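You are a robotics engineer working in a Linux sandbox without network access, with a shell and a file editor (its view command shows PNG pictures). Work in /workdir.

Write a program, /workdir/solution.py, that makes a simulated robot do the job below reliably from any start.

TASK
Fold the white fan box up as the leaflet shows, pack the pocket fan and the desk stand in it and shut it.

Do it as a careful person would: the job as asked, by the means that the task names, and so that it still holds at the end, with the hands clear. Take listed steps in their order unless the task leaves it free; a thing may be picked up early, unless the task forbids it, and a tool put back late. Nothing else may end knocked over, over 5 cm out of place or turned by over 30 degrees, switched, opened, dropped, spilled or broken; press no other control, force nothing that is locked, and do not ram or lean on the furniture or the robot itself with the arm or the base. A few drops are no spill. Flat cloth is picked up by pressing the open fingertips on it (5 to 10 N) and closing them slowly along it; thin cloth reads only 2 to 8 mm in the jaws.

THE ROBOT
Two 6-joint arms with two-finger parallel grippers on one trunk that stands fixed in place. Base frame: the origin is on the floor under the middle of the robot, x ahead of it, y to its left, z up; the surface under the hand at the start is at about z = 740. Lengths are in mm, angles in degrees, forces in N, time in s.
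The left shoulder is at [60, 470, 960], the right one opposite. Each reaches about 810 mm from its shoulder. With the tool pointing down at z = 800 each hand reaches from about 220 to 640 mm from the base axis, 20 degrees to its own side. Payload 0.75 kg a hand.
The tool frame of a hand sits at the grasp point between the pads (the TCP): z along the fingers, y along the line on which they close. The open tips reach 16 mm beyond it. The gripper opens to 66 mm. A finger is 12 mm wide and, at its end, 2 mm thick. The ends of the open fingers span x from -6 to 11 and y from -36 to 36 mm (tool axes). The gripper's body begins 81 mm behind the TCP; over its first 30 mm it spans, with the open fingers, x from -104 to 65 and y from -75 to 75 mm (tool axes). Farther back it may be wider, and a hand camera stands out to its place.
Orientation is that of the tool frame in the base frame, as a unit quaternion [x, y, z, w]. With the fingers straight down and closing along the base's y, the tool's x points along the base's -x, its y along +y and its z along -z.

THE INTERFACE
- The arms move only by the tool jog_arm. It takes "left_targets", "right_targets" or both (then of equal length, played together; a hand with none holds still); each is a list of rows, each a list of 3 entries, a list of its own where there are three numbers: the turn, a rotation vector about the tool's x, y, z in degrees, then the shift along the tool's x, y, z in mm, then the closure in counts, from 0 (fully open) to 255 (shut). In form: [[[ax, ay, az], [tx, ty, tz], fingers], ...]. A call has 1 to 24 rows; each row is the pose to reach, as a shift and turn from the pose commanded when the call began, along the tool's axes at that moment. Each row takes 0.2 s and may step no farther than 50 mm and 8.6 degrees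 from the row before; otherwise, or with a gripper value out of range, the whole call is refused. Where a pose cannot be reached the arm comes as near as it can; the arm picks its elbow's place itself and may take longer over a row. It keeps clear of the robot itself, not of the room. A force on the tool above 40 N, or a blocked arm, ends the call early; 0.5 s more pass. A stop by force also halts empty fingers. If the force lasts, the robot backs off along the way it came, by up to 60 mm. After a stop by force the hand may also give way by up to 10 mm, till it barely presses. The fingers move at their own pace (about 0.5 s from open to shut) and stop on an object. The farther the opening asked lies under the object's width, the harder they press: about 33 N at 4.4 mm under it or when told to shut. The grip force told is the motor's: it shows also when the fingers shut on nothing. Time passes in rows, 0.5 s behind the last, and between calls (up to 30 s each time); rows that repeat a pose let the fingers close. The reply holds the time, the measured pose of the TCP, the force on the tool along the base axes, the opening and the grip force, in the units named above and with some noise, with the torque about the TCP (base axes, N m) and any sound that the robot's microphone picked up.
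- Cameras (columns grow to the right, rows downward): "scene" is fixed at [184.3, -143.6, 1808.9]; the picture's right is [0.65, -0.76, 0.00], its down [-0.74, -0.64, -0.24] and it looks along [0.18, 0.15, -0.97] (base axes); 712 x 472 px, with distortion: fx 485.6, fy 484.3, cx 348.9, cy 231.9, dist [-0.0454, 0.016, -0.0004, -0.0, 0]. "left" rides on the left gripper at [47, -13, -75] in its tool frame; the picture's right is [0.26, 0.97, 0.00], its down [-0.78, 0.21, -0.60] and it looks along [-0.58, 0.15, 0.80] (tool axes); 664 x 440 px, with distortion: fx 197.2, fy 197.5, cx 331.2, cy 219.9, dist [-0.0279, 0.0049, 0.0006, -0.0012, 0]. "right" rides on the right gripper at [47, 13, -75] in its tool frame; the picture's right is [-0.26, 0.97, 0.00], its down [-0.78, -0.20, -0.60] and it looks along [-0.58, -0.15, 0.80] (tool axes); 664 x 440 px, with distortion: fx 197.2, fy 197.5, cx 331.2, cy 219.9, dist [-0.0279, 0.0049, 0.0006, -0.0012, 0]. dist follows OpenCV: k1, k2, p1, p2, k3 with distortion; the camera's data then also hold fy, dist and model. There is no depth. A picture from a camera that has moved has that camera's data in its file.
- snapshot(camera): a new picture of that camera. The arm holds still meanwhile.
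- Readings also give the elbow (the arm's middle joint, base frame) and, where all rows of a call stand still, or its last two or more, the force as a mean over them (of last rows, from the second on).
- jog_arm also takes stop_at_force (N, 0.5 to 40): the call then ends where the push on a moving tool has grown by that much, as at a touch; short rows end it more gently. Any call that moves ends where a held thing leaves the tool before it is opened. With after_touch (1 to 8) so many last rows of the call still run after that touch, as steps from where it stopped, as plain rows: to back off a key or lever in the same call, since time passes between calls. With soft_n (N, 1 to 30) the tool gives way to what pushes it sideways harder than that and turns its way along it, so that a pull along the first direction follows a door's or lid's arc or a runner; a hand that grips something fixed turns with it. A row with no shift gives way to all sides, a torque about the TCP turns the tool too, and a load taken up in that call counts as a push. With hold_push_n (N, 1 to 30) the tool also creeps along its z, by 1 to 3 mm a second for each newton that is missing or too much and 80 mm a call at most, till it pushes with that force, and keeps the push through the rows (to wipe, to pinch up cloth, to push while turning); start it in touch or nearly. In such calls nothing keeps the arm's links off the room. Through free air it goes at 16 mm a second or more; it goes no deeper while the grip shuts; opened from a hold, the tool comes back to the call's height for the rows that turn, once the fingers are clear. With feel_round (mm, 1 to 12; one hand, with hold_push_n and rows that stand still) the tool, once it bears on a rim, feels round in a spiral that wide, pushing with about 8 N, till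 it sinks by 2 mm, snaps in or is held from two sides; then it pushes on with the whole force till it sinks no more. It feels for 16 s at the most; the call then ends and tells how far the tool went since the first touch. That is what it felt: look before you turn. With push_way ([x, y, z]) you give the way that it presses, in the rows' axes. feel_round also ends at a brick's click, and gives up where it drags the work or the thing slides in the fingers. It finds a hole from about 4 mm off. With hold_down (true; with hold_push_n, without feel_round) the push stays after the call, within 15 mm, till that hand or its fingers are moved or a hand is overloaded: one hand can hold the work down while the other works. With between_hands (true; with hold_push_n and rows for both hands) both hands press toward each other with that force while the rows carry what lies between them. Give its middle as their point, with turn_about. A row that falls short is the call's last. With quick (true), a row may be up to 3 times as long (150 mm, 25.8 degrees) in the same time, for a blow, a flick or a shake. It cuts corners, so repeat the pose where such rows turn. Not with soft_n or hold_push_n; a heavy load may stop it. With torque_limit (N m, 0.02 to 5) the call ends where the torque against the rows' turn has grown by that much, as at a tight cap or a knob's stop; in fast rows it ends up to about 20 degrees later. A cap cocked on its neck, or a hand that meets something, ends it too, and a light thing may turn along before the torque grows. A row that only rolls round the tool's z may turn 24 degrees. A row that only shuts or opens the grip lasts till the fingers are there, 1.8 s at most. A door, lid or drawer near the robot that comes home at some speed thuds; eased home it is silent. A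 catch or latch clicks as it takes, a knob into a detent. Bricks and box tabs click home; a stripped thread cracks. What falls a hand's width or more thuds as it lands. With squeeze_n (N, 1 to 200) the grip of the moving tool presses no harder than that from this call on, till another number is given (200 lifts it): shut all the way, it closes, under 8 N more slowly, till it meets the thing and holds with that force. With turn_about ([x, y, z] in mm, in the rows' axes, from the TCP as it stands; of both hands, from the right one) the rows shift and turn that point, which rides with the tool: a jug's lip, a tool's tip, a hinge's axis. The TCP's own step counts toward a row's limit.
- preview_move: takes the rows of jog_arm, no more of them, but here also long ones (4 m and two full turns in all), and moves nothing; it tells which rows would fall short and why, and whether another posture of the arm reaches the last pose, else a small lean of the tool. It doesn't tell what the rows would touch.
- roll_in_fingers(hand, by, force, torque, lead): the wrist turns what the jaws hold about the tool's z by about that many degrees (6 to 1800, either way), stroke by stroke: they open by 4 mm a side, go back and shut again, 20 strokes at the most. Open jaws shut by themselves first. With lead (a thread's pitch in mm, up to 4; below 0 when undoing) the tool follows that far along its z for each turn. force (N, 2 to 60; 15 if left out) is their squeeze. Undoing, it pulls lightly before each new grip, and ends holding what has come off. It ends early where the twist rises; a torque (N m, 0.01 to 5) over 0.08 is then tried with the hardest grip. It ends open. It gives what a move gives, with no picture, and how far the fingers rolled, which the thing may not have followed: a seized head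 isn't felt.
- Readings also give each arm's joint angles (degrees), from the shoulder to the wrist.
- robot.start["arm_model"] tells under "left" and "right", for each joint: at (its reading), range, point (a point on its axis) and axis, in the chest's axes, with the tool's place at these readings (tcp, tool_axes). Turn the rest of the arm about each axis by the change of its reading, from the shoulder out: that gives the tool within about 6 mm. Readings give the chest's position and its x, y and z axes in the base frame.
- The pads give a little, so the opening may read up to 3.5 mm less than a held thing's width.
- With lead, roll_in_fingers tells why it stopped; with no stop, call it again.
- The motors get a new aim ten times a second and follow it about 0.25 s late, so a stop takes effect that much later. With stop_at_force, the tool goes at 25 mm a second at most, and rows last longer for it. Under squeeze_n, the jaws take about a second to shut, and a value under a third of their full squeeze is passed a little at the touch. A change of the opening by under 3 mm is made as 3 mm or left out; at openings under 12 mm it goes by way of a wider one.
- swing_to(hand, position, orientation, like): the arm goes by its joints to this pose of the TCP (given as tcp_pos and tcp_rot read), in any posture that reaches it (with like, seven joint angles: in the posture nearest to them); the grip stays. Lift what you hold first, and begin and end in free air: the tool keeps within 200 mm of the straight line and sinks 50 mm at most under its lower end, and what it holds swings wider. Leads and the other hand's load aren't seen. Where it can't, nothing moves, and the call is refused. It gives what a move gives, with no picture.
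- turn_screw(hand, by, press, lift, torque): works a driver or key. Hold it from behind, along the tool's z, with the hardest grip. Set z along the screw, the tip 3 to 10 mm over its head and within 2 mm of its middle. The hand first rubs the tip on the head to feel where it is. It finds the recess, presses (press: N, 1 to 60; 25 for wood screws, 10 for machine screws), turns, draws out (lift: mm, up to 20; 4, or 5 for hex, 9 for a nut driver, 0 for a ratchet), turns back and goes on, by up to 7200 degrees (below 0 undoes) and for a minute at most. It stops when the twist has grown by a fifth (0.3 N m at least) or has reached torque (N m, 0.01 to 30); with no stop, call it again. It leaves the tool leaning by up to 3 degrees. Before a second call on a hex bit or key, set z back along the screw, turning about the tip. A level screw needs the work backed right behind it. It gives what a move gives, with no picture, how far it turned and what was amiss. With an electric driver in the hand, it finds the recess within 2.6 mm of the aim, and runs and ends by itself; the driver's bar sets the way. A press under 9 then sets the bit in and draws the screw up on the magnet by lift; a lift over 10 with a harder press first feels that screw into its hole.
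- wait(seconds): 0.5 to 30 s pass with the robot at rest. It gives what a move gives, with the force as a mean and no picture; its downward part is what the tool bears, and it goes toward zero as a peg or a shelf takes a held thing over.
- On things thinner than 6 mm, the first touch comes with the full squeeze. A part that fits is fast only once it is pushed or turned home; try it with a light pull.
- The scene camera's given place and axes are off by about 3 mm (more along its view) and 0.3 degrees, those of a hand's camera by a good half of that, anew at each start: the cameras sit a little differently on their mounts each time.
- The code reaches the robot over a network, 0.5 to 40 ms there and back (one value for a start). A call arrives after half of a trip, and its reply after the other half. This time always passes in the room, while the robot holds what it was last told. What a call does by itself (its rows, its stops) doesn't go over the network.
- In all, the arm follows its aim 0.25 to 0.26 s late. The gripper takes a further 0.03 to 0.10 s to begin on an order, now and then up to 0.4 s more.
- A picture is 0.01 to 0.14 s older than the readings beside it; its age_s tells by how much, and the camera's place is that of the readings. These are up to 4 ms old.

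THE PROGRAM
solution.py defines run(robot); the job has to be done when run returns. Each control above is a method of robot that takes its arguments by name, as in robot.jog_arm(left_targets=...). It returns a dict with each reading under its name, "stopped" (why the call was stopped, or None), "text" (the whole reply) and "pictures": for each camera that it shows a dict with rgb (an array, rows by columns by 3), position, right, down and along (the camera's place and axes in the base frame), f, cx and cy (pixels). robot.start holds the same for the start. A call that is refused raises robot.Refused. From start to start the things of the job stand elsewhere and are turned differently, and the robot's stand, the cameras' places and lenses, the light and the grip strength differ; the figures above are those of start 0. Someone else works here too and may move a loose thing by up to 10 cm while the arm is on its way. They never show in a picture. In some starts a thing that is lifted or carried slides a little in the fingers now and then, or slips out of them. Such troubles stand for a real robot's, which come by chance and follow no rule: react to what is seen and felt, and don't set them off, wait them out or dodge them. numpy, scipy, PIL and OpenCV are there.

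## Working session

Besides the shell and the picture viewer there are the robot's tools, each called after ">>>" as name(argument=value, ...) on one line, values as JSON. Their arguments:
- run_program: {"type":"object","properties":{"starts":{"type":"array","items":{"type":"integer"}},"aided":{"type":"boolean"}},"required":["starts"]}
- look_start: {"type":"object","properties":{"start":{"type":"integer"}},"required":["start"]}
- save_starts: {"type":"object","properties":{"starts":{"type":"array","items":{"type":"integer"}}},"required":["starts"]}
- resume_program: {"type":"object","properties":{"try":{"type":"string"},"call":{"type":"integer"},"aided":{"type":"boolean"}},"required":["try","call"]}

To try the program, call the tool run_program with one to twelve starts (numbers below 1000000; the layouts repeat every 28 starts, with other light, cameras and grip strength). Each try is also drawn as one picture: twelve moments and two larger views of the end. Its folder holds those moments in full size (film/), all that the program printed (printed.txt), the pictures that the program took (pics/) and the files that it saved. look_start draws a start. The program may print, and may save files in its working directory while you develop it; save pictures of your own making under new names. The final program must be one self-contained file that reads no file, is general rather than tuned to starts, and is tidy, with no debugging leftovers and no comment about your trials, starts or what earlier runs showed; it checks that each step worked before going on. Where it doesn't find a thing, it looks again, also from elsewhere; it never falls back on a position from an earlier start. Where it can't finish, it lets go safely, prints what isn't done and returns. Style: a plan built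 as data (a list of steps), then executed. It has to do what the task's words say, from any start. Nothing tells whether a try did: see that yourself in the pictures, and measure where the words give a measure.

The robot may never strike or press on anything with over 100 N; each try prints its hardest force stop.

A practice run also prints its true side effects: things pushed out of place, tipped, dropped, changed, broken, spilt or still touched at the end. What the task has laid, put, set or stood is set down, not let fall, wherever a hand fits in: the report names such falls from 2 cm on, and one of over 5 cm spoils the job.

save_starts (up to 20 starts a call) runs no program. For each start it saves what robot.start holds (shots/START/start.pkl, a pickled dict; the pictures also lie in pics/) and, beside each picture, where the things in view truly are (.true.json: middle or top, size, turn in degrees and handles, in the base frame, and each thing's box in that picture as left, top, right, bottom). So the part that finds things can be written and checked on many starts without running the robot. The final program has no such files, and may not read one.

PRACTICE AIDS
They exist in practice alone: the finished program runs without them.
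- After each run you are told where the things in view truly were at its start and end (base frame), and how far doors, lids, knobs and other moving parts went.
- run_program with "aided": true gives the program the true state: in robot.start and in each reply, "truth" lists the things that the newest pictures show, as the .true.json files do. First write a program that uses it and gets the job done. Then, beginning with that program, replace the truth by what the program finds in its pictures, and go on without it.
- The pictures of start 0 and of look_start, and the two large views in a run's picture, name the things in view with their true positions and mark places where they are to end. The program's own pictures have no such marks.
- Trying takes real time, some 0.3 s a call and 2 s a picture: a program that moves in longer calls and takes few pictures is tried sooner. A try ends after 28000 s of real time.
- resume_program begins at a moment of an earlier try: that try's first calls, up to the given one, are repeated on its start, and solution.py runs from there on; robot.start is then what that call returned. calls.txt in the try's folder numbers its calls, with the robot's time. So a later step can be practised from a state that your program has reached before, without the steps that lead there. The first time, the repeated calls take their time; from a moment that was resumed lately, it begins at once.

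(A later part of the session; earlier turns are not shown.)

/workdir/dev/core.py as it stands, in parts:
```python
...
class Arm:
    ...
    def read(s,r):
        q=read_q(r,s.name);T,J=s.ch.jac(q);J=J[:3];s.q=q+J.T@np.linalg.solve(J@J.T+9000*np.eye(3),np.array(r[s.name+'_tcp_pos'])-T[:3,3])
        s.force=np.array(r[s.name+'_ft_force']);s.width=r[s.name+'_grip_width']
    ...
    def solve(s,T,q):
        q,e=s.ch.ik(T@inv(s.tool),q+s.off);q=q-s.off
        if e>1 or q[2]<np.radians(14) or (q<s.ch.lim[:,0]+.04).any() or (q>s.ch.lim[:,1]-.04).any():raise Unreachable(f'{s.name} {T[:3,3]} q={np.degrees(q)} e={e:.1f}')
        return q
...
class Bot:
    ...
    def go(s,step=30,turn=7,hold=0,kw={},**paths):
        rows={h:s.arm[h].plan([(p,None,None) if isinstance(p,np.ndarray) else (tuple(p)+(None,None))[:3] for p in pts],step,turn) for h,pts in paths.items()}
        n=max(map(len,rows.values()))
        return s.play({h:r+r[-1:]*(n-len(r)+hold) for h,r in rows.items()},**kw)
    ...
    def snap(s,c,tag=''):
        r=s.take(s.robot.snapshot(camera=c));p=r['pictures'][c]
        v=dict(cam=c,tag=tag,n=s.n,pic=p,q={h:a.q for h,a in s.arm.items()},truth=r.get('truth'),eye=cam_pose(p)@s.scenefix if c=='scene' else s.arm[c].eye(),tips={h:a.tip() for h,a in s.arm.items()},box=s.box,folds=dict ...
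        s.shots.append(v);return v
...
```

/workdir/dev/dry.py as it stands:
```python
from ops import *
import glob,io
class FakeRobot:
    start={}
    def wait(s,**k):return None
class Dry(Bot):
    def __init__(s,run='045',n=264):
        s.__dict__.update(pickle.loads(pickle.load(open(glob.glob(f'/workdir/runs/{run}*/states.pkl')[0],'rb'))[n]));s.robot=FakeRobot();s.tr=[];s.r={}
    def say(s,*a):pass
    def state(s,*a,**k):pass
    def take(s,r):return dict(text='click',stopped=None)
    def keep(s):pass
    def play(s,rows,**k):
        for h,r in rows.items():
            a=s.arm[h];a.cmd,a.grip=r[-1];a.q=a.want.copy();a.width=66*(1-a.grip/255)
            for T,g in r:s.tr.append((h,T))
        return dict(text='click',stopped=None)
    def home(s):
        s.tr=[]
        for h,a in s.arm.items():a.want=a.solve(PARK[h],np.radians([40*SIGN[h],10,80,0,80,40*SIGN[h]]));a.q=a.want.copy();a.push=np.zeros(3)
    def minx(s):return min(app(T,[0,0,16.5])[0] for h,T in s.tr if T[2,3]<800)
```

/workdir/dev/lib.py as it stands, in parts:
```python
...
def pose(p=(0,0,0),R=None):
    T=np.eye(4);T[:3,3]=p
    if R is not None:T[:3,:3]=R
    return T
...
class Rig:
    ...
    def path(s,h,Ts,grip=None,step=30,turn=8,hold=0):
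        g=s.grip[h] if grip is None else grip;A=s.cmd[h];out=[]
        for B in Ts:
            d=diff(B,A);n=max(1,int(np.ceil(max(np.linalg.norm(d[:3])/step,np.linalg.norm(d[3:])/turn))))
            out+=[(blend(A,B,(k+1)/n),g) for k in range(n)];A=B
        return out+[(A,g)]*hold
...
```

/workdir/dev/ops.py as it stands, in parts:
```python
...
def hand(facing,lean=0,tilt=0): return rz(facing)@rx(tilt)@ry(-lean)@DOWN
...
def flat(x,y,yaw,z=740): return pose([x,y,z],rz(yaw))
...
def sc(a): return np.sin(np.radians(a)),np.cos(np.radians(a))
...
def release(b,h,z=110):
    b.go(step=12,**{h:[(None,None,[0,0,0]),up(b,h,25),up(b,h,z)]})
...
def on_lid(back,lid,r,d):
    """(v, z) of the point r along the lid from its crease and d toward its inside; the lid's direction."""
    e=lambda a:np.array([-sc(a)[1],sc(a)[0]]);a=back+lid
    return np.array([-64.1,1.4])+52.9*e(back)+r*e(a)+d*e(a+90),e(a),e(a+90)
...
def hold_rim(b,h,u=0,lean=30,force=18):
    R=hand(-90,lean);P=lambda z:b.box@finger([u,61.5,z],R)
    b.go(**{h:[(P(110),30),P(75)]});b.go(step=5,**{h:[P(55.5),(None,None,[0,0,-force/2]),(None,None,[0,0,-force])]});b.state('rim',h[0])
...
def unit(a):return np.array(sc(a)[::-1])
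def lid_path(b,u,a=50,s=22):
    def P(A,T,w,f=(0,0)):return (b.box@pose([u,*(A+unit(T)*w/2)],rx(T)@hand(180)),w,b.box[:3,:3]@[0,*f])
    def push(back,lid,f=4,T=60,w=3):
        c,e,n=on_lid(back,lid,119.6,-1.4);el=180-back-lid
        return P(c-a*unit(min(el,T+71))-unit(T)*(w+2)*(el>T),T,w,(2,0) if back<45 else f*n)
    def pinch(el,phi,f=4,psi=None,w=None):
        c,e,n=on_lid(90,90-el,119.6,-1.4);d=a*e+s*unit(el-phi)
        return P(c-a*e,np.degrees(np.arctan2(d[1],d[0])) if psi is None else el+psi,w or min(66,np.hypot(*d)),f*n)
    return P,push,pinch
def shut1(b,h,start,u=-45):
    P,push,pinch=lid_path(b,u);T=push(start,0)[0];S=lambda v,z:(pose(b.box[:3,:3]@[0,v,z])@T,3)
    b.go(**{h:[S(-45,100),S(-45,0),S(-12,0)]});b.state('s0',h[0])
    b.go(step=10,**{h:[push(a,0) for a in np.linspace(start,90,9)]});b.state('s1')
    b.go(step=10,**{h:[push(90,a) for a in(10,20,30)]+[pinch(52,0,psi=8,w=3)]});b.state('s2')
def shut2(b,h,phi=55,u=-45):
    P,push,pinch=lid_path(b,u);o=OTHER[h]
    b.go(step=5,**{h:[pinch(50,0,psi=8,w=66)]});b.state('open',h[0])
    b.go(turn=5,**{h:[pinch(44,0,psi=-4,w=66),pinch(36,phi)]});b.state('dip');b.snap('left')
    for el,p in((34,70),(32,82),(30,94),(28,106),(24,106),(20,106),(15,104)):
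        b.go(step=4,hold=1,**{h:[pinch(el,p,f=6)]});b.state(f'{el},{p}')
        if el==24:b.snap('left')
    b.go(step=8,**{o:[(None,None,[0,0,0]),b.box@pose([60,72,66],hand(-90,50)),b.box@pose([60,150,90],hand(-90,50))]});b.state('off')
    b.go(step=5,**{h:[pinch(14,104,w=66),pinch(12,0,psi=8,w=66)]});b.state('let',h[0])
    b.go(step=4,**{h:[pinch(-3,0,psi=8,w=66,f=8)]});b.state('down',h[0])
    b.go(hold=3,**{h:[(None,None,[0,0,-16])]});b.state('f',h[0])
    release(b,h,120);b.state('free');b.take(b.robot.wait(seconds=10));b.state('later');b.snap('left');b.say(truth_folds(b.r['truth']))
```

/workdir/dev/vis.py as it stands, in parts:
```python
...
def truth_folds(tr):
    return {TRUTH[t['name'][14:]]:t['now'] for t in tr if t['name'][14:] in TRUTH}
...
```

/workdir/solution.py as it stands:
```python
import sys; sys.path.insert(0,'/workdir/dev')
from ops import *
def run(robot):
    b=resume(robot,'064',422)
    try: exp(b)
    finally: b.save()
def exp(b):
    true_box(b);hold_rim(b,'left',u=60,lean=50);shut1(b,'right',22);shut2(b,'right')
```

```bash
cd /workdir; cat > /tmp/d.py <<'E'
import sys; sys.path.insert(0,'/workdir/dev')
from dry import *
b=Dry('064',422)
for h in HANDS:print(np.degrees(b.arm[h].ch.lim).T)
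a=b.arm['right'];P,push,pinch=None,None,None
for box in (flat(374,2,7),flat(385,60,0),flat(385,60,-10)):
 b.box=box
 for fac in(0,180):
  for u in(-45,45):
    print('box',box[:2,3],'fac',fac,'u',u)
    for (v,z,T) in((-235,130,60),(-235,30,60),(-190,30,60),(-64,122,60),(-20,105,40),(20,85,10),(30,70,-8)):
        G=box@pose([u,v,z],rx(T)@hand(fac));best=None
        for q0 in([30,10,100,60,50,-100],[30,10,100,60,50,100],[30,10,100,0,50,0]):
            q,e=a.ch.ik(G@inv(a.tool),np.radians(q0))
            if best is None or e<best[1]-.1:best=q,e
        print('  ',v,z,T,np.degrees(best[0]).round(),round(best[1]))
E
ulimit -v 2500000; export OMP_NUM_THREADS=1; timeout 100 python3 /tmp/d.py | head -70
```

```text
[[-175. -104.    2. -175. -105. -175.]
 [ 175.   70.  178.  175.  126.  175.]]
[[-175. -104.    2. -175. -105. -175.]
 [ 175.   70.  178.  175.  126.  175.]]
box [374.   2.] fac 0 u -45
   -235 130 60 [  8.  19. 126.  73.  65. -51.] 0
   -235 30 60 [  8.  37. 124.  81.  61. -69.] 0
   -190 30 60 [ 16.  38. 123.  88.  59. -68.] 0
   -64 122 60 [ 36.  26. 116.  91.  49. -44.] 0
   -20 105 40 [ 47.  27. 102.  56.  37.  -2.] 0
   20 85 10 [59. 42. 69.  7. 62. 49.] 0
   30 70 -8 [64. 60. 36. -4. 90. 57.] 0
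box [374.   2.] fac 0 u 45
   -235 130 60 [  8.  30. 105.  68.  69. -40.] 0
   -235 30 60 [  8.  45. 103.  74.  65. -54.] 0
   -190 30 60 [ 14.  45. 102.  78.  61. -52.] 0
   -64 122 60 [ 30.  36.  95.  79.  54. -31.] 0
   -20 105 40 [40. 39. 81. 47. 47.  4.] 0
   20 85 10 [52. 58. 38.  7. 77. 44.] 0
   30 70 -8 [ 57.  70.   8.  -5. 102.  49.] 51
box [374.   2.] fac 180 u -45
   -235 130 60 [  8.  19. 126.  73.  65. 129.] 0
   -235 30 60 [  8.  37. 124.  81.  61. 111.] 0
   -190 30 60 [ 16.  38. 123.  88.  59. 112.] 0
   -64 122 60 [ 36.  26. 116.  91.  49. 136.] 0
   -20 105 40 [ 47.  27. 102.  56.  36. 175.] 9
   20 85 10 [  59.   42.   69.    7.   61. -131.] 0
   30 70 -8 [  64.   60.   37.   -4.   90. -123.] 0
box [374.   2.] fac 180 u 45
   -235 130 60 [  8.  30. 105.  68.  69. 139.] 0
   -235 30 60 [  8.  45. 103.  74.  64. 126.] 0
   -190 30 60 [ 14.  45. 102.  78.  61. 128.] 0
   -64 122 60 [ 30.  36.  95.  79.  54. 149.] 0
   -20 105 40 [  40.   39.   81.   47.   47. -175.] 4
   20 85 10 [  52.   58.   38.    7.   77. -136.] 0
   30 70 -8 [  57.   61.   25.   -5.   94. -130.] 84
box [385.  60.] fac 0 u -45
   -235 130 60 [ 21.  16. 132.  90.  54. -52.] 0
   -235 30 60 [ 21.  36. 129. 102.  56. -73.] 0
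   -190 30 60 [ 29.  37. 125. 108.  53. -70.] 0
   -64 122 60 [ 45.  29. 110. 101.  39. -41.] 0
   -20 105 40 [53. 34. 90. 48. 32. 17.] 0
   20 85 10 [61. 58. 38.  5. 75. 60.] 0
   30 70 -8 [65. 60. 34. -3. 87. 65.] 50
box [385.  60.] fac 0 u 45
   -235 130 60 [ 16.  26. 112.  80.  58. -41.] 0
   -235 30 60 [ 16.  42. 110.  89.  56. -57.] 0
   -190 30 60 [ 22.  43. 106.  92.  53. -54.] 0
   -64 122 60 [ 37.  38.  91.  85.  44. -27.] 0
   -20 105 40 [45. 44. 71. 42. 43. 19.] 0
   20 85 10 [54. 61. 25.  6. 81. 54.] 73
   30 70 -8 [ 58.  70.   8.  -4. 101.  57.] 94
box [385.  60.] fac 180 u -45
   -235 130 60 [ 21.  16. 132.  90.  54. 128.] 0
   -235 30 60 [ 21.  36. 129. 102.  56. 107.] 0
   -190 30 60 [ 29.  37. 125. 108.  53. 109.] 0
   -64 122 60 [ 45.  29. 110. 102.  39. 139.] 0
   -20 105 40 [  53.   33.   90.   48.   31. -163.] 0
   20 85 10 [  61.   58.   38.    5.   75. -120.] 0
   30 70 -8 [  65.   70.    6.   -3.  105. -116.] 65
box [385.  60.] fac 180 u 45
   -235 130 60 [ 16.  26. 112.  80.  58. 139.] 0
   -235 30 60 [ 16.  42. 110.  89.  56. 123.] 0
   -190 30 60 [ 22.  43. 106.  92.  53. 125.] 0
   -64 122 60 [ 37.  38.  91.  85.  44. 153.] 0
   -20 105 40 [  45.   44.   71.   42.   43. -161.] 0
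   20 85 10 [  54.   70.    8.    6.   90. -125.] 40
   30 70 -8 [  58.   70.   10.   -4.   98. -123.] 87
box [385.  60.] fac 0 u -45
   -235 130 60 [ 30.   9. 144. 113.  46. -62.] 0
```

```bash
cd /workdir; sed -i 's/rx(T)@hand(180)/rx(T)@hand(0)/; s/b.box@pose(\[60,72,66\],hand(-90,50)),b.box@pose(\[60,150,90\],hand(-90,50))/b.box@pose([45,72,66],hand(-90,55)),b.box@pose([45,150,90],hand(-90,55))/' dev/ops.py; sed -i 's/u=60,lean=50/u=45,lean=55/' solution.py
cat > /tmp/d.py <<'E'
import sys; sys.path.insert(0,'/workdir/dev')
from dry import *
b=Dry('064',422);b.box=flat(374,2,7);b.snap=lambda *a:None;b.r={'truth':[]}
hold_rim(b,'left',u=45,lean=55);shut1(b,'right',22);print(np.degrees(b.arm['right'].q));shut2(b,'right');print(np.degrees(b.arm['right'].q))
E
ulimit -v 2500000; export OMP_NUM_THREADS=1; timeout 100 python3 /tmp/d.py 2>&1 | tail -3
```

```text
    if e>1 or q[2]<np.radians(14) or (q<s.ch.lim[:,0]+.04).any() or (q>s.ch.lim[:,1]-.04).any():raise Unreachable(f'{s.name} {T[:3,3]} q={np.degrees(q)} e={e:.1f}')
                                                                                                ^^^^^^^^^^^^^^^^^^^^^^^^^^^^^^^^^^^^^^^^^^^^^^^^^^^^^^^^^^^^^^^^^^^^
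core.Unreachable: right [325.   31.7 805.9] q=[ 64.   70.2  13.2  -6.3 105.6  55.6] e=22.4
```

```bash
cd /workdir; python3 - <<'E'
s=open('dev/ops.py').read()
s=s.replace("return (b.box@pose([u,*(A+unit(T)*w/2)],rx(T)@hand(0)),w,","R=rx(T)@hand(0,18);return (b.box@pose(np.array([u,*(A+unit(T)*w/2)])+6*R[:,0],R),w,")
open('dev/ops.py','w').write(s)
E
ulimit -v 2500000; export OMP_NUM_THREADS=1; timeout 100 python3 /tmp/d.py 2>&1 | tail -3
```

```text
[ 49.2  25.3 121.8 135.8  36.2 -75.7]
[ 67.3  38.2  69.9 -15.4  60.9  67.2]
```

```bash
cd /workdir; cat >> /tmp/d.py <<'E'
a=b.arm['right'];P,push,pinch=lid_path(b,-45);q=np.radians([49,25,121,135,36,-75])
for G in(pinch(52,0,psi=8,w=3),pinch(50,0,psi=8,w=66),pinch(47,0,psi=2,w=66),pinch(44,0,psi=-4,w=66),pinch(40,0,psi=-10,w=66),pinch(36,55),pinch(32,82),pinch(28,106),pinch(15,104),pinch(0,0,psi=8,w=66)):
    q=a.solve(G[0],q);print(np.degrees(q),G[1])
E
ulimit -v 2500000; export OMP_NUM_THREADS=1; timeout 100 python3 /tmp/d.py 2>&1 | tail -10
```

```text
[ 49.2  25.3 121.8 135.8  36.2 -75.7] 3
[ 51.8  22.1 118.1 129.8  28.5 -67.3] 66
[ 54.6  21.7 113.1 108.6  16.9 -47. ] 66
[ 57.4  22.7 107.2  49.4  12.8  11. ] 66
[60.4 25.5 99.3  5.2 22.1 53.6] 66
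[63.2 29.8 90.5 -8.2 35.1 64.8] 65.16032657969342
[ 65.5  35.   81.3 -14.4  48.4  68. ] 57.36009782167517
[ 66.9  39.4  74.3 -17.4  57.8  68.4] 48.76061748176085
[ 69.5  51.   56.9 -21.5  75.5  66.9] 49.515369630860384
[ 66.7  41.7  76.5 -16.   48.4  70.1] 66
```

```bash
cd /workdir; sed -i 's/R=rx(T)@hand(0,18);/R=rx(T)@hand(0,np.interp(T,[0,30],[18,0]));/; s/+6\*R\[:,0\],R),w,b.box\[:3,:3\]@\[0,\*f\])/+6*R[:,0]*(T<28),R),w,b.box[:3,:3]@[0,*f])/' dev/ops.py; grep -n "def P(A,T" dev/ops.py
python3 - <<'E'
s=open('/workdir/dev/ops.py').read()
s=s.replace("+6*R[:,0]*(T<28),R)","+6*R[:,0]+[6,0,0],R)")
open('/workdir/dev/ops.py','w').write(s)
E
ulimit -v 2500000; export OMP_NUM_THREADS=1; timeout 100 python3 /tmp/d.py 2>&1 | tail -10
```

```text
192:    def P(A,T,w,f=(0,0)):R=rx(T)@hand(0,np.interp(T,[0,30],[18,0]));return (b.box@pose(np.array([u,*(A+unit(T)*w/2)])+6*R[:,0]*(T<28),R),w,b.box[:3,:3]@[0,*f])
[ 40.8  30.1 109.9  94.5  47.5 -43.6] 3
[ 43.4  27.4 106.3  87.8  44.4 -32.9] 66
[ 46.4  27.1 101.4  70.2  39.7 -14.4] 66
[49.4 28.2 95.2 50.1 39.6  6.3] 66
[52.8 31.1 87.  30.5 44.8 26.3] 66
[58.  33.3 81.9 10.5 47.1 45.5] 65.16032657969342
[62.8 36.9 76.4 -6.1 53.4 59.6] 57.36009782167517
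[ 65.8  40.3  72.3 -15.5  59.2  66.1] 48.76061748176085
[ 69.   51.7  55.6 -21.5  75.9  66.2] 49.515369630860384
[64.4 43.3 72.3 -8.9 52.4 62.9] 66
```

>>> resume_program(try="064_start21", call=422, aided=true)

```text
start 21: the program ran to its end; ended at 821 s after 23 calls; force stops 0; side effects: none; picture: runs/065_start21/film.png
truly, at the start (base frame, mm): white fan box middle [393.0, 94.0, 741.0], turned -178.0 degrees; pocket fan middle [329.0, 394.0, 751.0], turned 43.0 degrees; white fan box inside top [393.0, 93.0, 743.0], turned -178.0 degrees; desk stand middle [471.0, -259.0, 748.0], turned -125.0 degrees; white fan box inner wall middle [388.0, 244.0, 741.0], turned to -0.0 degrees (shut 90.0, open 0.0); white fan box wall top middle [389.0, 215.0, 741.0], turned to -0.0 degrees (shut 90.0, open 0.0); white fan box front wall middle [390.0, 185.0, 741.0], turned to -0.0 degrees (shut 90.0, open 0.0); white fan box left front ear middle [543.0, 189.0, 741.0], turned to -0.0 degrees (shut 90.0, open 0.0); white fan box right back ear middle [243.0, -1.0, 741.0], turned to 0.0 degrees (shut 90.0, open 0.0); white fan box right lid wing middle [258.0, -90.0, 741.0], turned to 0.0 degrees (shut 90.0, open 0.0); white fan box back wall middle [396.0, 4.0, 741.0], turned to -0.0 degrees (shut 90.0, open 0.0); white fan box right side middle [240.0, 89.0, 741.0], turned to 0.0 degrees (shut 90.0, open 0.0); white fan box lid middle [399.0, -82.0, 741.0], turned to -0.0 degrees (shut 90.0, open 0.0); white fan box left side middle [546.0, 99.0, 741.0], turned to 0.0 degrees (shut 90.0, open 0.0); white fan box lid flap middle [402.0, -163.0, 741.0], turned to -0.0 degrees (shut 90.0, open 0.0); white fan box right front ear middle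 [237.0, 179.0, 741.0], turned to -0.0 degrees (shut 90.0, open 0.0)
truly, at the end (base frame, mm): white fan box middle [374.0, 14.0, 741.0], turned -177.0 degrees; pocket fan middle [404.0, 10.0, 754.0], turned 0.0 degrees; white fan box inside top [374.0, 13.0, 743.0], turned -177.0 degrees; desk stand middle [301.0, -10.0, 751.0], turned -127.0 degrees; white fan box wall top middle [371.0, 75.0, 795.0], turned to 80.6 degrees (shut 90.0, open 0.0); white fan box front wall middle [370.0, 79.0, 768.0], turned to 89.5 degrees (shut 90.0, open 0.0); white fan box inner wall middle [371.0, 72.0, 770.0], turned to 98.5 degrees (shut 90.0, open 0.0); white fan box right side middle [247.0, 8.0, 768.0], turned to 88.8 degrees (shut 90.0, open 0.0); white fan box right back ear middle [279.0, -56.0, 769.0], turned to 80.6 degrees (shut 90.0, open 0.0); white fan box back wall middle [379.0, -76.0, 746.0], turned to 9.9 degrees (shut 90.0, open 0.0); white fan box left side middle [500.0, 21.0, 768.0], turned to 89.7 degrees (shut 90.0, open 0.0); white fan box left back ear middle [474.0, -44.0, 768.0], turned to 84.9 degrees (shut 90.0, open 0.0); white fan box right lid wing middle [264.0, -167.0, 779.0], turned to 98.6 degrees (shut 90.0, open 0.0); white fan box lid middle [383.0, -160.0, 759.0], turned to -1.5 degrees (shut 90.0, open 0.0); white fan box lid flap middle [386.0, -221.0, 790.0], turned to 73.4 degrees (shut 90.0, open 0.0); white fan box left lid wing middle [502.0, -154.0, 779.0], turned to 99.4 degrees (shut 90.0, open 0.0)
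truly, parts that move: white fan box inner wall turns from 90 (shut) to 0 (open) degrees: -0 at the start, -0 to 98.7 on the way, 98.5 at the end; white fan box wall top turns from 90 (shut) to 0 (open) degrees: -0 at the start, -0 to 80.6 on the way, 80.6 at the end; white fan box front wall turns from 90 (shut) to 0 (open) degrees: -0 at the start, -0 to 90.2 on the way, 89.5 at the end; white fan box left front ear turns from 90 (shut) to 0 (open) degrees: -0 at the start, -0 to -0 on the way, -0 at the end; white fan box right back ear turns from 90 (shut) to 0 (open) degrees: 0 at the start, 0 to 87.5 on the way, 80.6 at the end; white fan box right lid wing turns from 90 (shut) to 0 (open) degrees: 0 at the start, 0 to 99.4 on the way, 98.6 at the end; white fan box back wall turns from 90 (shut) to 0 (open) degrees: -0 at the start, -0 to 64.1 on the way, 9.9 at the end; white fan box right side turns from 90 (shut) to 0 (open) degrees: 0 at the start, 0 to 88.8 on the way, 88.8 at the end
```

```bash
cd /workdir; dev/o 3 -3
```

```text
runs/065_start21
424 rim l:46.8,57.5,62.4 e1.8,-0.5,1.9 w31 F0.7,-3.1,-20.4 | 375,1,742 y6 back=22 front=90 inner=99 Fbe=85 Fw=99 Fs=90 lid=-2 flap=52 Nbe=81 Nfe=90 Ns=89 rim=80
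425 s0 r:-40.3,-210.6,24.0 e4.7,-5.1,0.1 w2 F-2.0,6.9,-1.4 | 375,1,741 y6 back=1 flap=140 Nw=99
426 s1 l:47.0,57.1,62.2 e2.0,-1.0,1.8 w31 F1.0,-3.5,-20.0 r:-46.5,-63.5,121.7 e-1.5,3.8,0.9 w2 F-3.0,-4.3,2.1 | 375,1,741 y6 back=7 flap=74
427 s2 l:47.0,57.0,62.2 e2.0,-1.0,1.8 w31 F0.9,-3.4,-19.9 r:-47.6,-21.1,107.2 e-2.6,0.5,-4.1 w2 F-2.7,-2.7,1.6 | 375,1,741 y6
428 open r:-47.1,-1.8,132.9 e-2.1,1.2,-3.6 w66 F-2.0,-2.2,1.1 | 375,1,741 y6
429 dip l:47.0,57.0,62.2 e2.0,-1.0,1.7 w31 F1.0,-3.6,-20.0 r:-47.8,23.7,103.2 e-2.9,1.5,-3.7 w66 F-0.5,-1.4,0.9 | 375,1,741 y6
431 34,70 l:47.0,57.0,62.2 e2.0,-1.0,1.7 w31 F1.0,-3.6,-20.0 r:-49.5,24.6,95.0 e-4.6,1.9,-5.9 w63 F0.1,-0.1,-0.2 | 375,1,741 y6
432 32,82 l:47.0,57.0,62.2 e2.0,-1.0,1.7 w31 F1.0,-3.6,-20.0 r:-48.6,23.6,89.4 e-3.7,0.9,-6.5 w58 F0.0,0.3,-0.4 | 375,1,741 y6
433 30,94 l:46.9,56.8,62.2 e1.9,-1.2,1.8 w31 F0.7,-2.9,-19.8 r:-49.2,22.3,84.7 e-4.4,0.2,-6.8 w55 F-0.4,-0.5,-0.2 | 375,1,741 y6
434 28,106 l:46.9,56.8,62.2 e1.9,-1.2,1.8 w31 F0.7,-2.9,-19.8 r:-48.6,22.2,80.6 e-3.8,1.0,-6.9 w48 F-0.8,-0.8,0.3 | 375,1,741 y6
435 24,106 l:46.9,56.8,62.1 e1.9,-1.3,1.7 w31 F0.6,-2.9,-19.8 r:-48.5,22.7,74.4 e-3.8,-0.5,-7.0 w48 F0.2,1.4,-0.6 | 375,1,741 y6
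437 20,106 l:46.9,56.8,62.1 e1.9,-1.3,1.7 w31 F0.6,-2.9,-19.8 r:-48.8,24.7,67.2 e-4.1,-0.2,-8.0 w48 F-0.0,-0.1,-0.7 | 375,1,741 y6
438 15,104 l:46.9,56.8,62.1 e1.9,-1.3,1.7 w31 F0.6,-2.9,-19.8 r:-47.6,24.9,59.4 e-2.9,-1.8,-7.9 w48 F-0.7,0.2,-0.6 | 375,1,741 y6
439 off l:45.7,151.0,88.3 e0.7,1.0,-1.7 w31 F-1.0,-0.3,1.6 r:-47.6,25.2,59.6 e-2.9,-1.6,-7.7 w48 F-0.1,0.7,-1.3 | 375,1,741 y6
440 let r:-44.9,32.7,73.0 e0.0,-2.2,-7.8 w66 F-2.5,-2.2,2.9 | 374,10,741 y5 back=9
441 down r:-45.5,31.5,43.3 e-0.7,-7.0,-10.1 w66 F-1.1,1.1,-2.0 | 374,12,741 y4
442 f r:-46.8,28.2,34.5 e-2.0,-10.3,-18.9 w66 F-1.2,1.6,-5.2 | 374,12,741 y4
443 free l:44.8,151.8,88.7 e-0.2,1.8,-1.3 w31 F1.2,-3.5,-0.8 r:-45.2,37.7,117.3 e-0.4,-0.7,-2.7 w66 F-0.4,-0.5,1.7 | 374,14,741 y3
444 later l:44.4,151.9,89.9 e-0.6,1.9,-0.1 w31 F2.3,-5.0,-2.9 r:-44.5,39.3,122.1 e0.3,0.8,2.1 w66 F0.2,0.3,-1.1 | 374,14,741 y3
445 {'rim': 80.6, 'front': 89.5, 'inner': 98.5, 'near front ear': 89.6, 'near side': 88.8, 'near back ear': 80.6, 'back': 9.9, 'far side': 89.7, 'far back ear': 84.9, 'near wing': 98.6, 'lid': -1.5, 'flap': 73.4}
```

```bash
cd /workdir; sed -i 's/S(-45,100),S(-45,0),S(-12,0)/S(-85,110),S(-85,0),S(-12,0)/' dev/ops.py; ulimit -v 2500000; export OMP_NUM_THREADS=1; timeout 100 python3 /tmp/d.py 2>&1 | head -2
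```

```text
[ 40.8  30.1 109.9  94.5  47.5 -43.6]
[ 65.7  39.7  66.5 -11.6  63.6  63.4]
```

>>> resume_program(try="064_start21", call=422, aided=true)

```text
start 21: the program ran to its end; ended at 821 s after 23 calls; force stops 0; side effects: fan box lid is still touched; picture: runs/066_start21/film.png
truly, at the start (base frame, mm): white fan box middle [393.0, 94.0, 741.0], turned -178.0 degrees; pocket fan middle [329.0, 394.0, 751.0], turned 43.0 degrees; white fan box inside top [393.0, 93.0, 743.0], turned -178.0 degrees; desk stand middle [471.0, -259.0, 748.0], turned -125.0 degrees; white fan box inner wall middle [388.0, 244.0, 741.0], turned to -0.0 degrees (shut 90.0, open 0.0); white fan box wall top middle [389.0, 215.0, 741.0], turned to -0.0 degrees (shut 90.0, open 0.0); white fan box front wall middle [390.0, 185.0, 741.0], turned to -0.0 degrees (shut 90.0, open 0.0); white fan box left front ear middle [543.0, 189.0, 741.0], turned to -0.0 degrees (shut 90.0, open 0.0); white fan box right back ear middle [243.0, -1.0, 741.0], turned to 0.0 degrees (shut 90.0, open 0.0); white fan box right lid wing middle [258.0, -90.0, 741.0], turned to 0.0 degrees (shut 90.0, open 0.0); white fan box back wall middle [396.0, 4.0, 741.0], turned to -0.0 degrees (shut 90.0, open 0.0); white fan box right side middle [240.0, 89.0, 741.0], turned to 0.0 degrees (shut 90.0, open 0.0); white fan box lid middle [399.0, -82.0, 741.0], turned to -0.0 degrees (shut 90.0, open 0.0); white fan box left side middle [546.0, 99.0, 741.0], turned to 0.0 degrees (shut 90.0, open 0.0); white fan box lid flap middle [402.0, -163.0, 741.0], turned to -0.0 degrees (shut 90.0, open 0.0); white fan box right front ear middle [237.0, 179.0, 741.0], turned to -0.0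 degrees (shut 90.0, open 0.0)
truly, at the end (base frame, mm): white fan box middle [375.0, -17.0, 741.0], turned -176.0 degrees; white fan box lid flap middle [372.0, 33.0, 863.0], turned to 27.3 degrees (shut 90.0, open 0.0); white fan box wall top middle [371.0, 44.0, 795.0], turned to 84.1 degrees (shut 90.0, open 0.0); white fan box lid middle [377.0, -38.0, 827.0], turned to 62.7 degrees (shut 90.0, open 0.0); white fan box right lid wing middle [257.0, -33.0, 813.0], turned to 98.5 degrees (shut 90.0, open 0.0); white fan box inner wall middle [371.0, 41.0, 769.0], turned to 95.1 degrees (shut 90.0, open 0.0); white fan box front wall middle [371.0, 48.0, 768.0], turned to 89.5 degrees (shut 90.0, open 0.0); white fan box right side middle [249.0, -26.0, 768.0], turned to 89.1 degrees (shut 90.0, open 0.0); white fan box right back ear middle [283.0, -85.0, 768.0], turned to 89.1 degrees (shut 90.0, open 0.0); white fan box back wall middle [380.0, -84.0, 768.0], turned to 83.2 degrees (shut 90.0, open 0.0); white fan box left lid wing middle [495.0, -16.0, 813.0], turned to 97.8 degrees (shut 90.0, open 0.0); white fan box left side middle [502.0, -7.0, 768.0], turned to 89.7 degrees (shut 90.0, open 0.0); white fan box left back ear middle [477.0, -70.0, 768.0], turned to 89.2 degrees (shut 90.0, open 0.0); leaflet middle [737.0, 29.0, 873.0], turned -90.0 degrees
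truly, parts that move: white fan box inner wall turns from 90 (shut) to 0 (open) degrees: -0 at the start, -0 to 98.7 on the way, 95.1 at the end; white fan box wall top turns from 90 (shut) to 0 (open) degrees: -0 at the start, -0 to 84.1 on the way, 84.1 at the end; white fan box front wall turns from 90 (shut) to 0 (open) degrees: -0 at the start, -0 to 90.5 on the way, 89.5 at the end; white fan box left front ear turns from 90 (shut) to 0 (open) degrees: -0 at the start, -0 to -0 on the way, -0 at the end; white fan box right back ear turns from 90 (shut) to 0 (open) degrees: 0 at the start, 0 to 92.1 on the way, 89.1 at the end; white fan box right lid wing turns from 90 (shut) to 0 (open) degrees: 0 at the start, 0 to 98.6 on the way, 98.5 at the end; white fan box back wall turns from 90 (shut) to 0 (open) degrees: -0 at the start, -0 to 90.5 on the way, 83.2 at the end; white fan box right side turns from 90 (shut) to 0 (open) degrees: 0 at the start, 0 to 89.1 on the way, 89.1 at the end
```

```bash
cd /workdir; dev/o 3 -3 | sed 's/l:4[^|r]*//'
```

```text
runs/066_start21
424 rim | 375,1,741 y6 back=22 front=90 inner=99 Fbe=85 Fw=99 Fs=90 lid=-2 flap=52 Nbe=81 Nw=99 Ns=89 rim=80
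425 s0 r:-45.4,-206.3,22.5 e-0.4,-0.8,-1.4 w2 F-0.0,1.2,1.0 | 375,1,741 y6
426 s1 r:-43.6,-66.6,121.1 e1.4,0.7,0.3 w2 F-2.5,1.1,1.3 | 375,1,742 y6 back=87 Fbe=89 lid=6 Nbe=89
427 s2 r:-39.9,-26.8,108.7 e5.1,-5.2,-2.6 w2 F-3.1,6.2,-1.5 | 375,1,742 y6 back=90 lid=35
428 open r:-39.7,-9.5,131.3 e5.3,-6.5,-5.2 w66 F-4.0,5.8,-0.7 | 375,1,742 y6 tilt1 lid=37
429 dip r:-43.0,21.9,105.8 e1.9,-0.3,-1.1 w66 F-2.7,0.5,-1.6 | 375,1,741 y6 lid=54 flap=54
431 34,70 r:-44.2,24.0,99.8 e0.8,1.3,-1.1 w61 F-3.4,-0.8,-1.8 | 375,1,741 y6 lid=58 flap=61
432 32,82 r:-44.1,26.3,98.3 e0.8,3.6,2.3 w58 F-2.5,-1.2,-4.1 | 375,1,741 y6 back=85 lid=66 flap=54
433 30,94 r:-43.7,28.2,99.1 e1.1,6.1,7.7 w54 F-2.2,-1.4,-7.0 | 375,1,741 y6
434 28,106 r:-44.0,30.0,99.6 e0.7,8.9,12.1 w49 F-1.4,-2.3,-9.9 | 375,1,741 y6 flap=59
435 24,106 r:-43.4,33.0,99.6 e1.3,9.8,18.3 w49 F1.9,1.2,-16.1 | 375,1,741 y6
437 20,106 r:-42.3,35.7,99.5 e2.4,10.8,24.3 w48 F1.7,0.7,-18.7 | 375,1,741 y6
438 15,104 r:-41.8,37.8,98.2 e2.9,11.0,30.9 w49 F4.6,3.7,-24.3 | 375,1,741 y6 flap=63
439 off r:-47.4,29.9,65.5 e-2.7,3.1,-1.8 w48 F-0.1,-1.9,-4.8 | 373,-22,741 y6 back=89 Fw=98 lid=83 flap=42
440 let r:-45.5,33.3,75.1 e-0.5,-1.6,-5.7 w66 F-0.4,0.3,-0.0 | 374,-23,741 y5 back=90 Nbe=92
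441 down r:-43.2,39.4,63.5 e1.6,0.9,10.1 w66 F4.1,5.5,-17.5 | 375,-19,741 y5 lid=87 flap=12
442 f r:-43.0,39.3,62.8 e1.8,0.8,9.4 w66 F5.0,6.6,-26.3 | 375,-19,741 y5 inner=96 flap=8 rim=84
443 free r:-45.1,37.6,117.3 e-0.3,-0.9,-2.7 w66 F-0.8,-0.6,2.1 | 375,-17,741 y4 back=84 lid=64 flap=27 Nbe=89
444 later r:-44.2,39.3,122.1 e0.6,0.9,2.1 w66 F-0.4,-0.2,-0.6 | 375,-17,741 y4
445 {'flap': 27.3, 'rim': 84.1, 'lid': 62.7, 'near wing': 98.5, 'inner': 95.1, 'front': 89.5, 'near side': 89.1, 'near back ear': 89.1, 'back': 83.2, 'far wing': 97.8, 'far side': 89.7, 'far back ear': 89.2}
```

```bash
cd /workdir; python3 - <<'E'
s=open('dev/ops.py').read()
s=s[:s.index('def lid_path')]
s+='''def lid_push(b,u,back,lid,r,f,lean=55,w=40):
    R=hand(90,lean)
    if back<58:p=on_lid(back,0,119.6,-1.4)[0]+30*unit(lean-103);f=np.array([2,0])
    else:p,e,n=on_lid(back,lid,r,-1.4);f=f*n
    return (b.box@pose(np.array([u,*p])+R[:,0]*6*np.clip((180-back-lid-lean)/8,-1,1),R),w,b.box[:3,:3]@[0,*f])
def flap_push(b,u,el,phi,f,s=24,gap=0,lean=45):
    c=on_lid(90,90-el,118.2,0)[0];n=unit(el-phi+90);p=c+s*unit(el-phi)+n*(1.4+gap+6*abs(sc(el-phi+lean)[0]))
    return (b.box@pose([u,*p],hand(-90,lean)),40,b.box[:3,:3]@[0,*(-f*n)])
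def shut1(b,start,u=-10):
    T=lid_push(b,u,start,0,0,0)[0];S=lambda v,z:(pose(b.box[:3,:3]@[0,v,z])@T,40)
    b.go(right=[S(-70,110),S(-70,0),S(-12,0)]);b.state('s0','r')
    b.go(step=10,right=[lid_push(b,u,a,0,88,2) for a in np.linspace(start,90,9)]);b.state('s1','r')
    b.go(step=8,right=[lid_push(b,u,90,a,r,250/r) for a,r in((8,75),(16,60),(24,45),(34,45),(44,45),(52,45))]);b.state('s2','r')
def shut2(b,phi=55,u=-10):
    L=lambda v,z,lean=50:b.box@pose([u,v,z],hand(-90,lean))
    b.go(step=12,left=[(None,None,[0,0,0]),L(75,68),L(105,95),L(105,135),flap_push(b,u,38,phi,0,gap=18)]);b.state('off');b.snap('left')
    for el,p in((38,phi),(36,70),(34,82),(31,94),(28,108),(24,110),(20,108),(16,106)):
        f=min(280,6.5*(p-phi+3))/24
        b.go(step=4,hold=1,left=[flap_push(b,u,el,p,f)],right=[lid_push(b,u,90,90-el,45,max(2,(250-f*(24+118*sc(p)[1]))/45))]);b.state(f'{el},{p}')
        if el==24:b.snap('left')
    b.go(step=5,left=[(None,None,[0,0,0]),L(75,70),L(110,100)]);b.state('let');b.snap('left')
    b.go(step=4,right=[lid_push(b,u,90,92,45,10,lean=45)]);b.state('down','r')
    b.go(hold=3,right=[(None,None,[0,0,-18])]);b.state('f','r')
    release(b,'right',140);b.state('free','');b.take(b.robot.wait(seconds=10));b.state('later','');b.snap('left');b.say(truth_folds(b.r['truth']))
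'''
open('dev/ops.py','w').write(s)
E
sed -i "s/true_box(b);hold_rim.*/true_box(b);hold_rim(b,'left',u=-10,lean=50);shut1(b,22);shut2(b)/" solution.py
cat > /tmp/d.py <<'E'
import sys; sys.path.insert(0,'/workdir/dev')
from dry import *
b=Dry('064',422);b.box=flat(374,2,7);b.snap=lambda *a:None;b.r={'truth':[]}
hold_rim(b,'left',u=-10,lean=50);shut1(b,22);print(np.degrees(b.arm['right'].q));shut2(b);print(np.degrees(b.arm['left'].q))
E
ulimit -v 2500000; export OMP_NUM_THREADS=1; timeout 100 python3 /tmp/d.py 2>&1 | tail -3
```

```text
[  38.8   35.1  101.6   84.2   45.7 -125. ]
[  36.5   19.8  124.    94.1   33.6 -129.6]
```

>>> resume_program(try="064_start21", call=422, aided=true)

```text
start 21: the program ran to its end; ended at 825 s after 24 calls; force stops 0; side effects: fan box lid is still touched; picture: runs/067_start21/film.png
truly, at the start (base frame, mm): white fan box middle [393.0, 94.0, 741.0], turned -178.0 degrees; pocket fan middle [329.0, 394.0, 751.0], turned 43.0 degrees; white fan box inside top [393.0, 93.0, 743.0], turned -178.0 degrees; desk stand middle [471.0, -259.0, 748.0], turned -125.0 degrees; white fan box inner wall middle [388.0, 244.0, 741.0], turned to -0.0 degrees (shut 90.0, open 0.0); white fan box wall top middle [389.0, 215.0, 741.0], turned to -0.0 degrees (shut 90.0, open 0.0); white fan box front wall middle [390.0, 185.0, 741.0], turned to -0.0 degrees (shut 90.0, open 0.0); white fan box left front ear middle [543.0, 189.0, 741.0], turned to -0.0 degrees (shut 90.0, open 0.0); white fan box right back ear middle [243.0, -1.0, 741.0], turned to 0.0 degrees (shut 90.0, open 0.0); white fan box right lid wing middle [258.0, -90.0, 741.0], turned to 0.0 degrees (shut 90.0, open 0.0); white fan box back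 wall middle [396.0, 4.0, 741.0], turned to -0.0 degrees (shut 90.0, open 0.0); white fan box right side middle [240.0, 89.0, 741.0], turned to 0.0 degrees (shut 90.0, open 0.0); white fan box lid middle [399.0, -82.0, 741.0], turned to -0.0 degrees (shut 90.0, open 0.0); white fan box left side middle [546.0, 99.0, 741.0], turned to 0.0 degrees (shut 90.0, open 0.0); white fan box lid flap middle [402.0, -163.0, 741.0], turned to -0.0 degrees (shut 90.0, open 0.0); white fan box right front ear middle [237.0, 179.0, 741.0], turned to -0.0 degrees (shut 90.0, open 0.0)
truly, at the end (base frame, mm): white fan box middle [368.0, 42.0, 741.0], turned -174.0 degrees; pocket fan middle [399.0, 42.0, 754.0], turned 3.0 degrees; white fan box inside top [369.0, 41.0, 743.0], turned -174.0 degrees; desk stand middle [297.0, 15.0, 751.0], turned -124.0 degrees; white fan box lid flap middle [371.0, 16.0, 903.0], turned to 54.7 degrees (shut 90.0, open 0.0); white fan box lid middle [376.0, -27.0, 842.0], turned to 51.5 degrees (shut 90.0, open 0.0); white fan box wall top middle [362.0, 103.0, 795.0], turned to 80.5 degrees (shut 90.0, open 0.0); white fan box front wall middle [362.0, 106.0, 768.0], turned to 89.5 degrees (shut 90.0, open 0.0); white fan box inner wall middle [362.0, 99.0, 770.0], turned to 98.6 degrees (shut 90.0, open 0.0); white fan box right lid wing middle [255.0, -21.0, 838.0], turned to 98.4 degrees (shut 90.0, open 0.0); white fan box back wall middle [377.0, -35.0, 765.0], turned to 59.6 degrees (shut 90.0, open 0.0); white fan box left lid wing middle [492.0, 5.0, 838.0], turned to 99.3 degrees (shut 90.0, open 0.0); white fan box right back ear middle [278.0, -30.0, 769.0], turned to 87.2 degrees (shut 90.0, open 0.0); white fan box right side middle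 [242.0, 29.0, 768.0], turned to 88.9 degrees (shut 90.0, open 0.0); white fan box left back ear middle [472.0, -9.0, 768.0], turned to 87.7 degrees (shut 90.0, open 0.0); white fan box left side middle [494.0, 56.0, 768.0], turned to 89.7 degrees (shut 90.0, open 0.0)
truly, parts that move: white fan box inner wall turns from 90 (shut) to 0 (open) degrees: -0 at the start, -0 to 98.7 on the way, 98.6 at the end; white fan box wall top turns from 90 (shut) to 0 (open) degrees: -0 at the start, -0 to 80.5 on the way, 80.5 at the end; white fan box front wall turns from 90 (shut) to 0 (open) degrees: -0 at the start, -0 to 90.5 on the way, 89.5 at the end; white fan box left front ear turns from 90 (shut) to 0 (open) degrees: -0 at the start, -0 to -0 on the way, -0 at the end; white fan box right back ear turns from 90 (shut) to 0 (open) degrees: 0 at the start, 0 to 91.9 on the way, 87.2 at the end; white fan box right lid wing turns from 90 (shut) to 0 (open) degrees: 0 at the start, 0 to 98.6 on the way, 98.4 at the end; white fan box back wall turns from 90 (shut) to 0 (open) degrees: -0 at the start, -0 to 90.6 on the way, 59.6 at the end; white fan box right side turns from 90 (shut) to 0 (open) degrees: 0 at the start, 0 to 88.9 on the way, 88.9 at the end
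```

```bash
cd /workdir; dev/o 2 -4
```

```text
runs/067_start21
424 rim l:-8.5,58.2,59.9 e1.5,0.5,-0.2 w31 F-0.0,-3.7,-19.4 | 375,0,741 y7 back=22 front=90 inner=99 Fbe=85 Fw=99 Fs=90 lid=-2 flap=52 Nbe=81 Nw=99 Ns=89 rim=80
425 s0 r:-9.2,-219.3,36.5 e0.8,0.7,-1.0 w42 F-1.8,-1.3,1.8 | 375,0,741 y7
427 s1 r:-7.3,-69.6,137.0 e2.7,-0.6,-0.4 w42 F-3.0,0.6,1.4 | 375,0,742 y7 back=85 Fbe=89 lid=6 Nbe=89
428 s2 r:-1.9,-38.0,81.3 e8.1,-11.9,-6.7 w42 F-2.9,12.6,-3.1 | 375,0,742 y7 back=91 lid=48 Nbe=91
429 off l:-3.8,63.8,136.5 e6.2,5.3,-4.8 w41 F-3.4,-4.3,2.5 r:-5.6,-28.7,85.5 e4.4,-2.6,-2.6 w42 F-4.2,2.6,-1.4 | 370,14,741 y6 lid=36 flap=61
431 38,55 l:-4.2,57.5,119.8 e5.8,4.3,-4.2 w41 F-3.8,-2.7,1.9 r:-5.5,-28.7,85.5 e4.5,-2.7,-2.6 w42 F-3.2,2.8,-0.1 | 370,14,741 y6 flap=80
432 36,70 l:-5.7,56.9,105.8 e4.3,4.1,-6.7 w41 F-5.7,0.5,2.2 r:-6.1,-27.1,85.7 e3.9,-2.0,-1.1 w42 F-2.8,1.3,0.1 | 370,14,741 y7 lid=40 flap=90
433 34,82 l:-6.0,56.8,96.3 e4.0,5.6,-7.4 w41 F-3.7,-8.2,-0.9 r:-6.0,-26.1,84.7 e4.0,-2.0,-0.8 w42 F-3.1,0.8,-0.0 | 369,14,741 y7 back=89 lid=44 flap=96 Nbe=90
434 31,94 l:-6.1,54.1,90.1 e3.9,3.0,-5.2 w41 F-4.6,-6.8,1.0 r:-6.0,-24.7,83.8 e4.0,-1.9,0.2 w42 F-2.4,1.7,-1.4 | 369,14,741 y7 flap=103
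435 28,108 l:-5.8,48.2,85.2 e4.2,-1.0,-1.8 w41 F-7.2,-0.8,5.2 r:-5.8,-24.1,83.2 e4.2,-2.5,1.7 w42 F-1.5,6.6,-9.6 | 369,14,741 y7 flap=113
436 24,110 l:-5.5,48.7,79.1 e4.5,-2.2,0.3 w41 F-6.5,-2.0,5.0 r:-5.9,-21.8,82.3 e4.2,-1.7,3.5 w40 F-0.3,7.9,-13.0 | 370,15,741 y7 lid=48 flap=117
438 20,108 l:-5.1,50.6,72.4 e4.9,-2.7,1.5 w41 F-6.2,-2.4,4.8 r:-5.3,-19.5,80.7 e4.7,-0.6,4.8 w40 F-0.1,6.6,-12.3 | 371,16,741 y7 lid=52 flap=119
439 16,106 l:-5.0,52.9,64.6 e5.0,-2.2,1.7 w41 F-3.8,-7.2,3.5 r:-5.2,-17.6,78.6 e4.8,0.2,5.6 w40 F0.6,6.0,-11.7 | 371,17,741 y7 lid=56
440 let l:-9.4,110.6,97.2 e0.6,0.6,-2.8 w41 F-3.0,2.4,3.1 r:-6.2,-15.2,73.5 e3.8,2.6,0.5 w39 F-5.2,-4.3,-3.0 | 370,18,741 y7 lid=67 flap=55
442 down r:-6.7,-12.8,63.9 e3.3,2.1,5.6 w39 F-1.9,-1.5,-12.8 | 370,18,741 y7 lid=83 flap=47 Nbe=92
443 f r:-6.4,-12.5,63.4 e3.6,2.4,5.1 w39 F-1.2,-1.5,-18.8 | 370,18,741 y7 flap=40
444 free | 368,42,741 y6 back=60 Fbe=88 lid=52 flap=55 Nbe=87
445 later | 368,42,741 y6
446 {'flap': 54.7, 'lid': 51.5, 'rim': 80.5, 'front': 89.5, 'inner': 98.6, 'near wing': 98.4, 'back': 59.6, 'far wing': 99.3, 'near back ear': 87.2, 'near side': 88.9, 'far back ear': 87.7, 'far side': 89.7}
```

```bash
cd /workdir; python3 - <<'E'
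s=open('dev/ops.py').read()
a=s.index('def lid_push');c=s.index('def flap_push')
s=s[:a]+'''def lid_push(b,u,back,lid,r,f,lean=55,w=40):
    R=hand(90,lean)
    if back<58:p=on_lid(back,0,119.6,-1.4)[0]+30*unit(lean-103)+6*R[1:,0];f=np.array([2,0])
    else:p,e,n=on_lid(back,lid,r,-1.4-6*abs(sc(180-back-lid-lean)[0]));f=f*n
    return (b.box@pose([u,*p],R),w,b.box[:3,:3]@[0,*f])
'''+s[c:]
s=s.replace("lid_push(b,u,a,0,88,2) for a in np.linspace(start,90,9)]","lid_push(b,u,a,0,np.interp(a,[58,90],[84,58]),2) for a in np.linspace(start,90,9)]")
s=s.replace("for a,r in((8,75),(16,60),(24,45),(34,45),(44,45),(52,45))]","for a,r in((8,58),(16,58),(24,58),(34,58),(44,58),(52,58))]")
s=s.replace("right=[lid_push(b,u,90,90-el,45,max(2,(250-f*(24+118*sc(p)[1]))/45))]","right=[lid_push(b,u,90,90-el,58,max(4,(250-f*(24+118*sc(p)[1]))/58))]")
s=s.replace("lid_push(b,u,90,92,45,10,lean=45)","lid_push(b,u,90,92,58,8,lean=45)")
open('dev/ops.py','w').write(s)
E
ulimit -v 2500000; export OMP_NUM_THREADS=1; timeout 100 python3 /tmp/d.py 2>&1 | tail -3
```

```text
[  39.5   34.9  100.8   83.6   45.4 -123.5]
[  36.5   19.8  124.    94.1   33.6 -129.6]
```

>>> resume_program(try="064_start21", call=422, aided=true)

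```text
start 21: the program ran to its end; ended at 824 s after 23 calls; force stops 0; side effects: fan box lid is still touched; picture: runs/068_start21/film.png
truly, at the start (base frame, mm): white fan box middle [393.0, 94.0, 741.0], turned -178.0 degrees; pocket fan middle [329.0, 394.0, 751.0], turned 43.0 degrees; white fan box inside top [393.0, 93.0, 743.0], turned -178.0 degrees; desk stand middle [471.0, -259.0, 748.0], turned -125.0 degrees; white fan box inner wall middle [388.0, 244.0, 741.0], turned to -0.0 degrees (shut 90.0, open 0.0); white fan box wall top middle [389.0, 215.0, 741.0], turned to -0.0 degrees (shut 90.0, open 0.0); white fan box front wall middle [390.0, 185.0, 741.0], turned to -0.0 degrees (shut 90.0, open 0.0); white fan box left front ear middle [543.0, 189.0, 741.0], turned to -0.0 degrees (shut 90.0, open 0.0); white fan box right back ear middle [243.0, -1.0, 741.0], turned to 0.0 degrees (shut 90.0, open 0.0); white fan box right lid wing middle [258.0, -90.0, 741.0], turned to 0.0 degrees (shut 90.0, open 0.0); white fan box back wall middle [396.0, 4.0, 741.0], turned to -0.0 degrees (shut 90.0, open 0.0); white fan box right side middle [240.0, 89.0, 741.0], turned to 0.0 degrees (shut 90.0, open 0.0); white fan box lid middle [399.0, -82.0, 741.0], turned to -0.0 degrees (shut 90.0, open 0.0); white fan box left side middle [546.0, 99.0, 741.0], turned to 0.0 degrees (shut 90.0, open 0.0); white fan box lid flap middle [402.0, -163.0, 741.0], turned to -0.0 degrees (shut 90.0, open 0.0); white fan box right front ear middle [237.0, 179.0, 741.0], turned to -0.0 degrees (shut 90.0, open 0.0)
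truly, at the end (base frame, mm): white fan box middle [371.0, 13.0, 741.0], turned -174.0 degrees; pocket fan middle [402.0, 12.0, 754.0], turned 4.0 degrees; desk stand middle [300.0, -14.0, 751.0], turned -123.0 degrees; white fan box lid flap middle [371.0, 20.0, 895.0], turned to 33.5 degrees (shut 90.0, open 0.0); white fan box lid middle [377.0, -34.0, 839.0], turned to 55.9 degrees (shut 90.0, open 0.0); white fan box wall top middle [365.0, 73.0, 795.0], turned to 80.6 degrees (shut 90.0, open 0.0); white fan box front wall middle [364.0, 77.0, 768.0], turned to 89.5 degrees (shut 90.0, open 0.0); white fan box inner wall middle [365.0, 70.0, 770.0], turned to 98.6 degrees (shut 90.0, open 0.0); white fan box right lid wing middle [256.0, -30.0, 830.0], turned to 98.4 degrees (shut 90.0, open 0.0); white fan box back wall middle [380.0, -60.0, 767.0], turned to 70.0 degrees (shut 90.0, open 0.0); white fan box left lid wing middle [493.0, -4.0, 830.0], turned to 99.3 degrees (shut 90.0, open 0.0); white fan box right back ear middle [281.0, -59.0, 768.0], turned to 88.1 degrees (shut 90.0, open 0.0); white fan box left back ear middle [475.0, -37.0, 768.0], turned to 88.4 degrees (shut 90.0, open 0.0); white fan box right side middle [245.0, -1.0, 768.0], turned to 89.1 degrees (shut 90.0, open 0.0); white fan box left side middle [497.0, 27.0, 768.0], turned to 89.7 degrees (shut 90.0, open 0.0); leaflet middle [737.0, 29.0, 873.0], turned -90.0 degrees
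truly, parts that move: white fan box inner wall turns from 90 (shut) to 0 (open) degrees: -0 at the start, -0 to 98.7 on the way, 98.6 at the end; white fan box wall top turns from 90 (shut) to 0 (open) degrees: -0 at the start, -0 to 80.6 on the way, 80.6 at the end; white fan box front wall turns from 90 (shut) to 0 (open) degrees: -0 at the start, -0 to 90.4 on the way, 89.5 at the end; white fan box left front ear turns from 90 (shut) to 0 (open) degrees: -0 at the start, -0 to -0 on the way, -0 at the end; white fan box right back ear turns from 90 (shut) to 0 (open) degrees: 0 at the start, 0 to 90.9 on the way, 88.1 at the end; white fan box right lid wing turns from 90 (shut) to 0 (open) degrees: 0 at the start, 0 to 98.6 on the way, 98.4 at the end; white fan box back wall turns from 90 (shut) to 0 (open) degrees: -0 at the start, -0 to 90.5 on the way, 70 at the end; white fan box right side turns from 90 (shut) to 0 (open) degrees: 0 at the start, 0 to 89.1 on the way, 89.1 at the end
```

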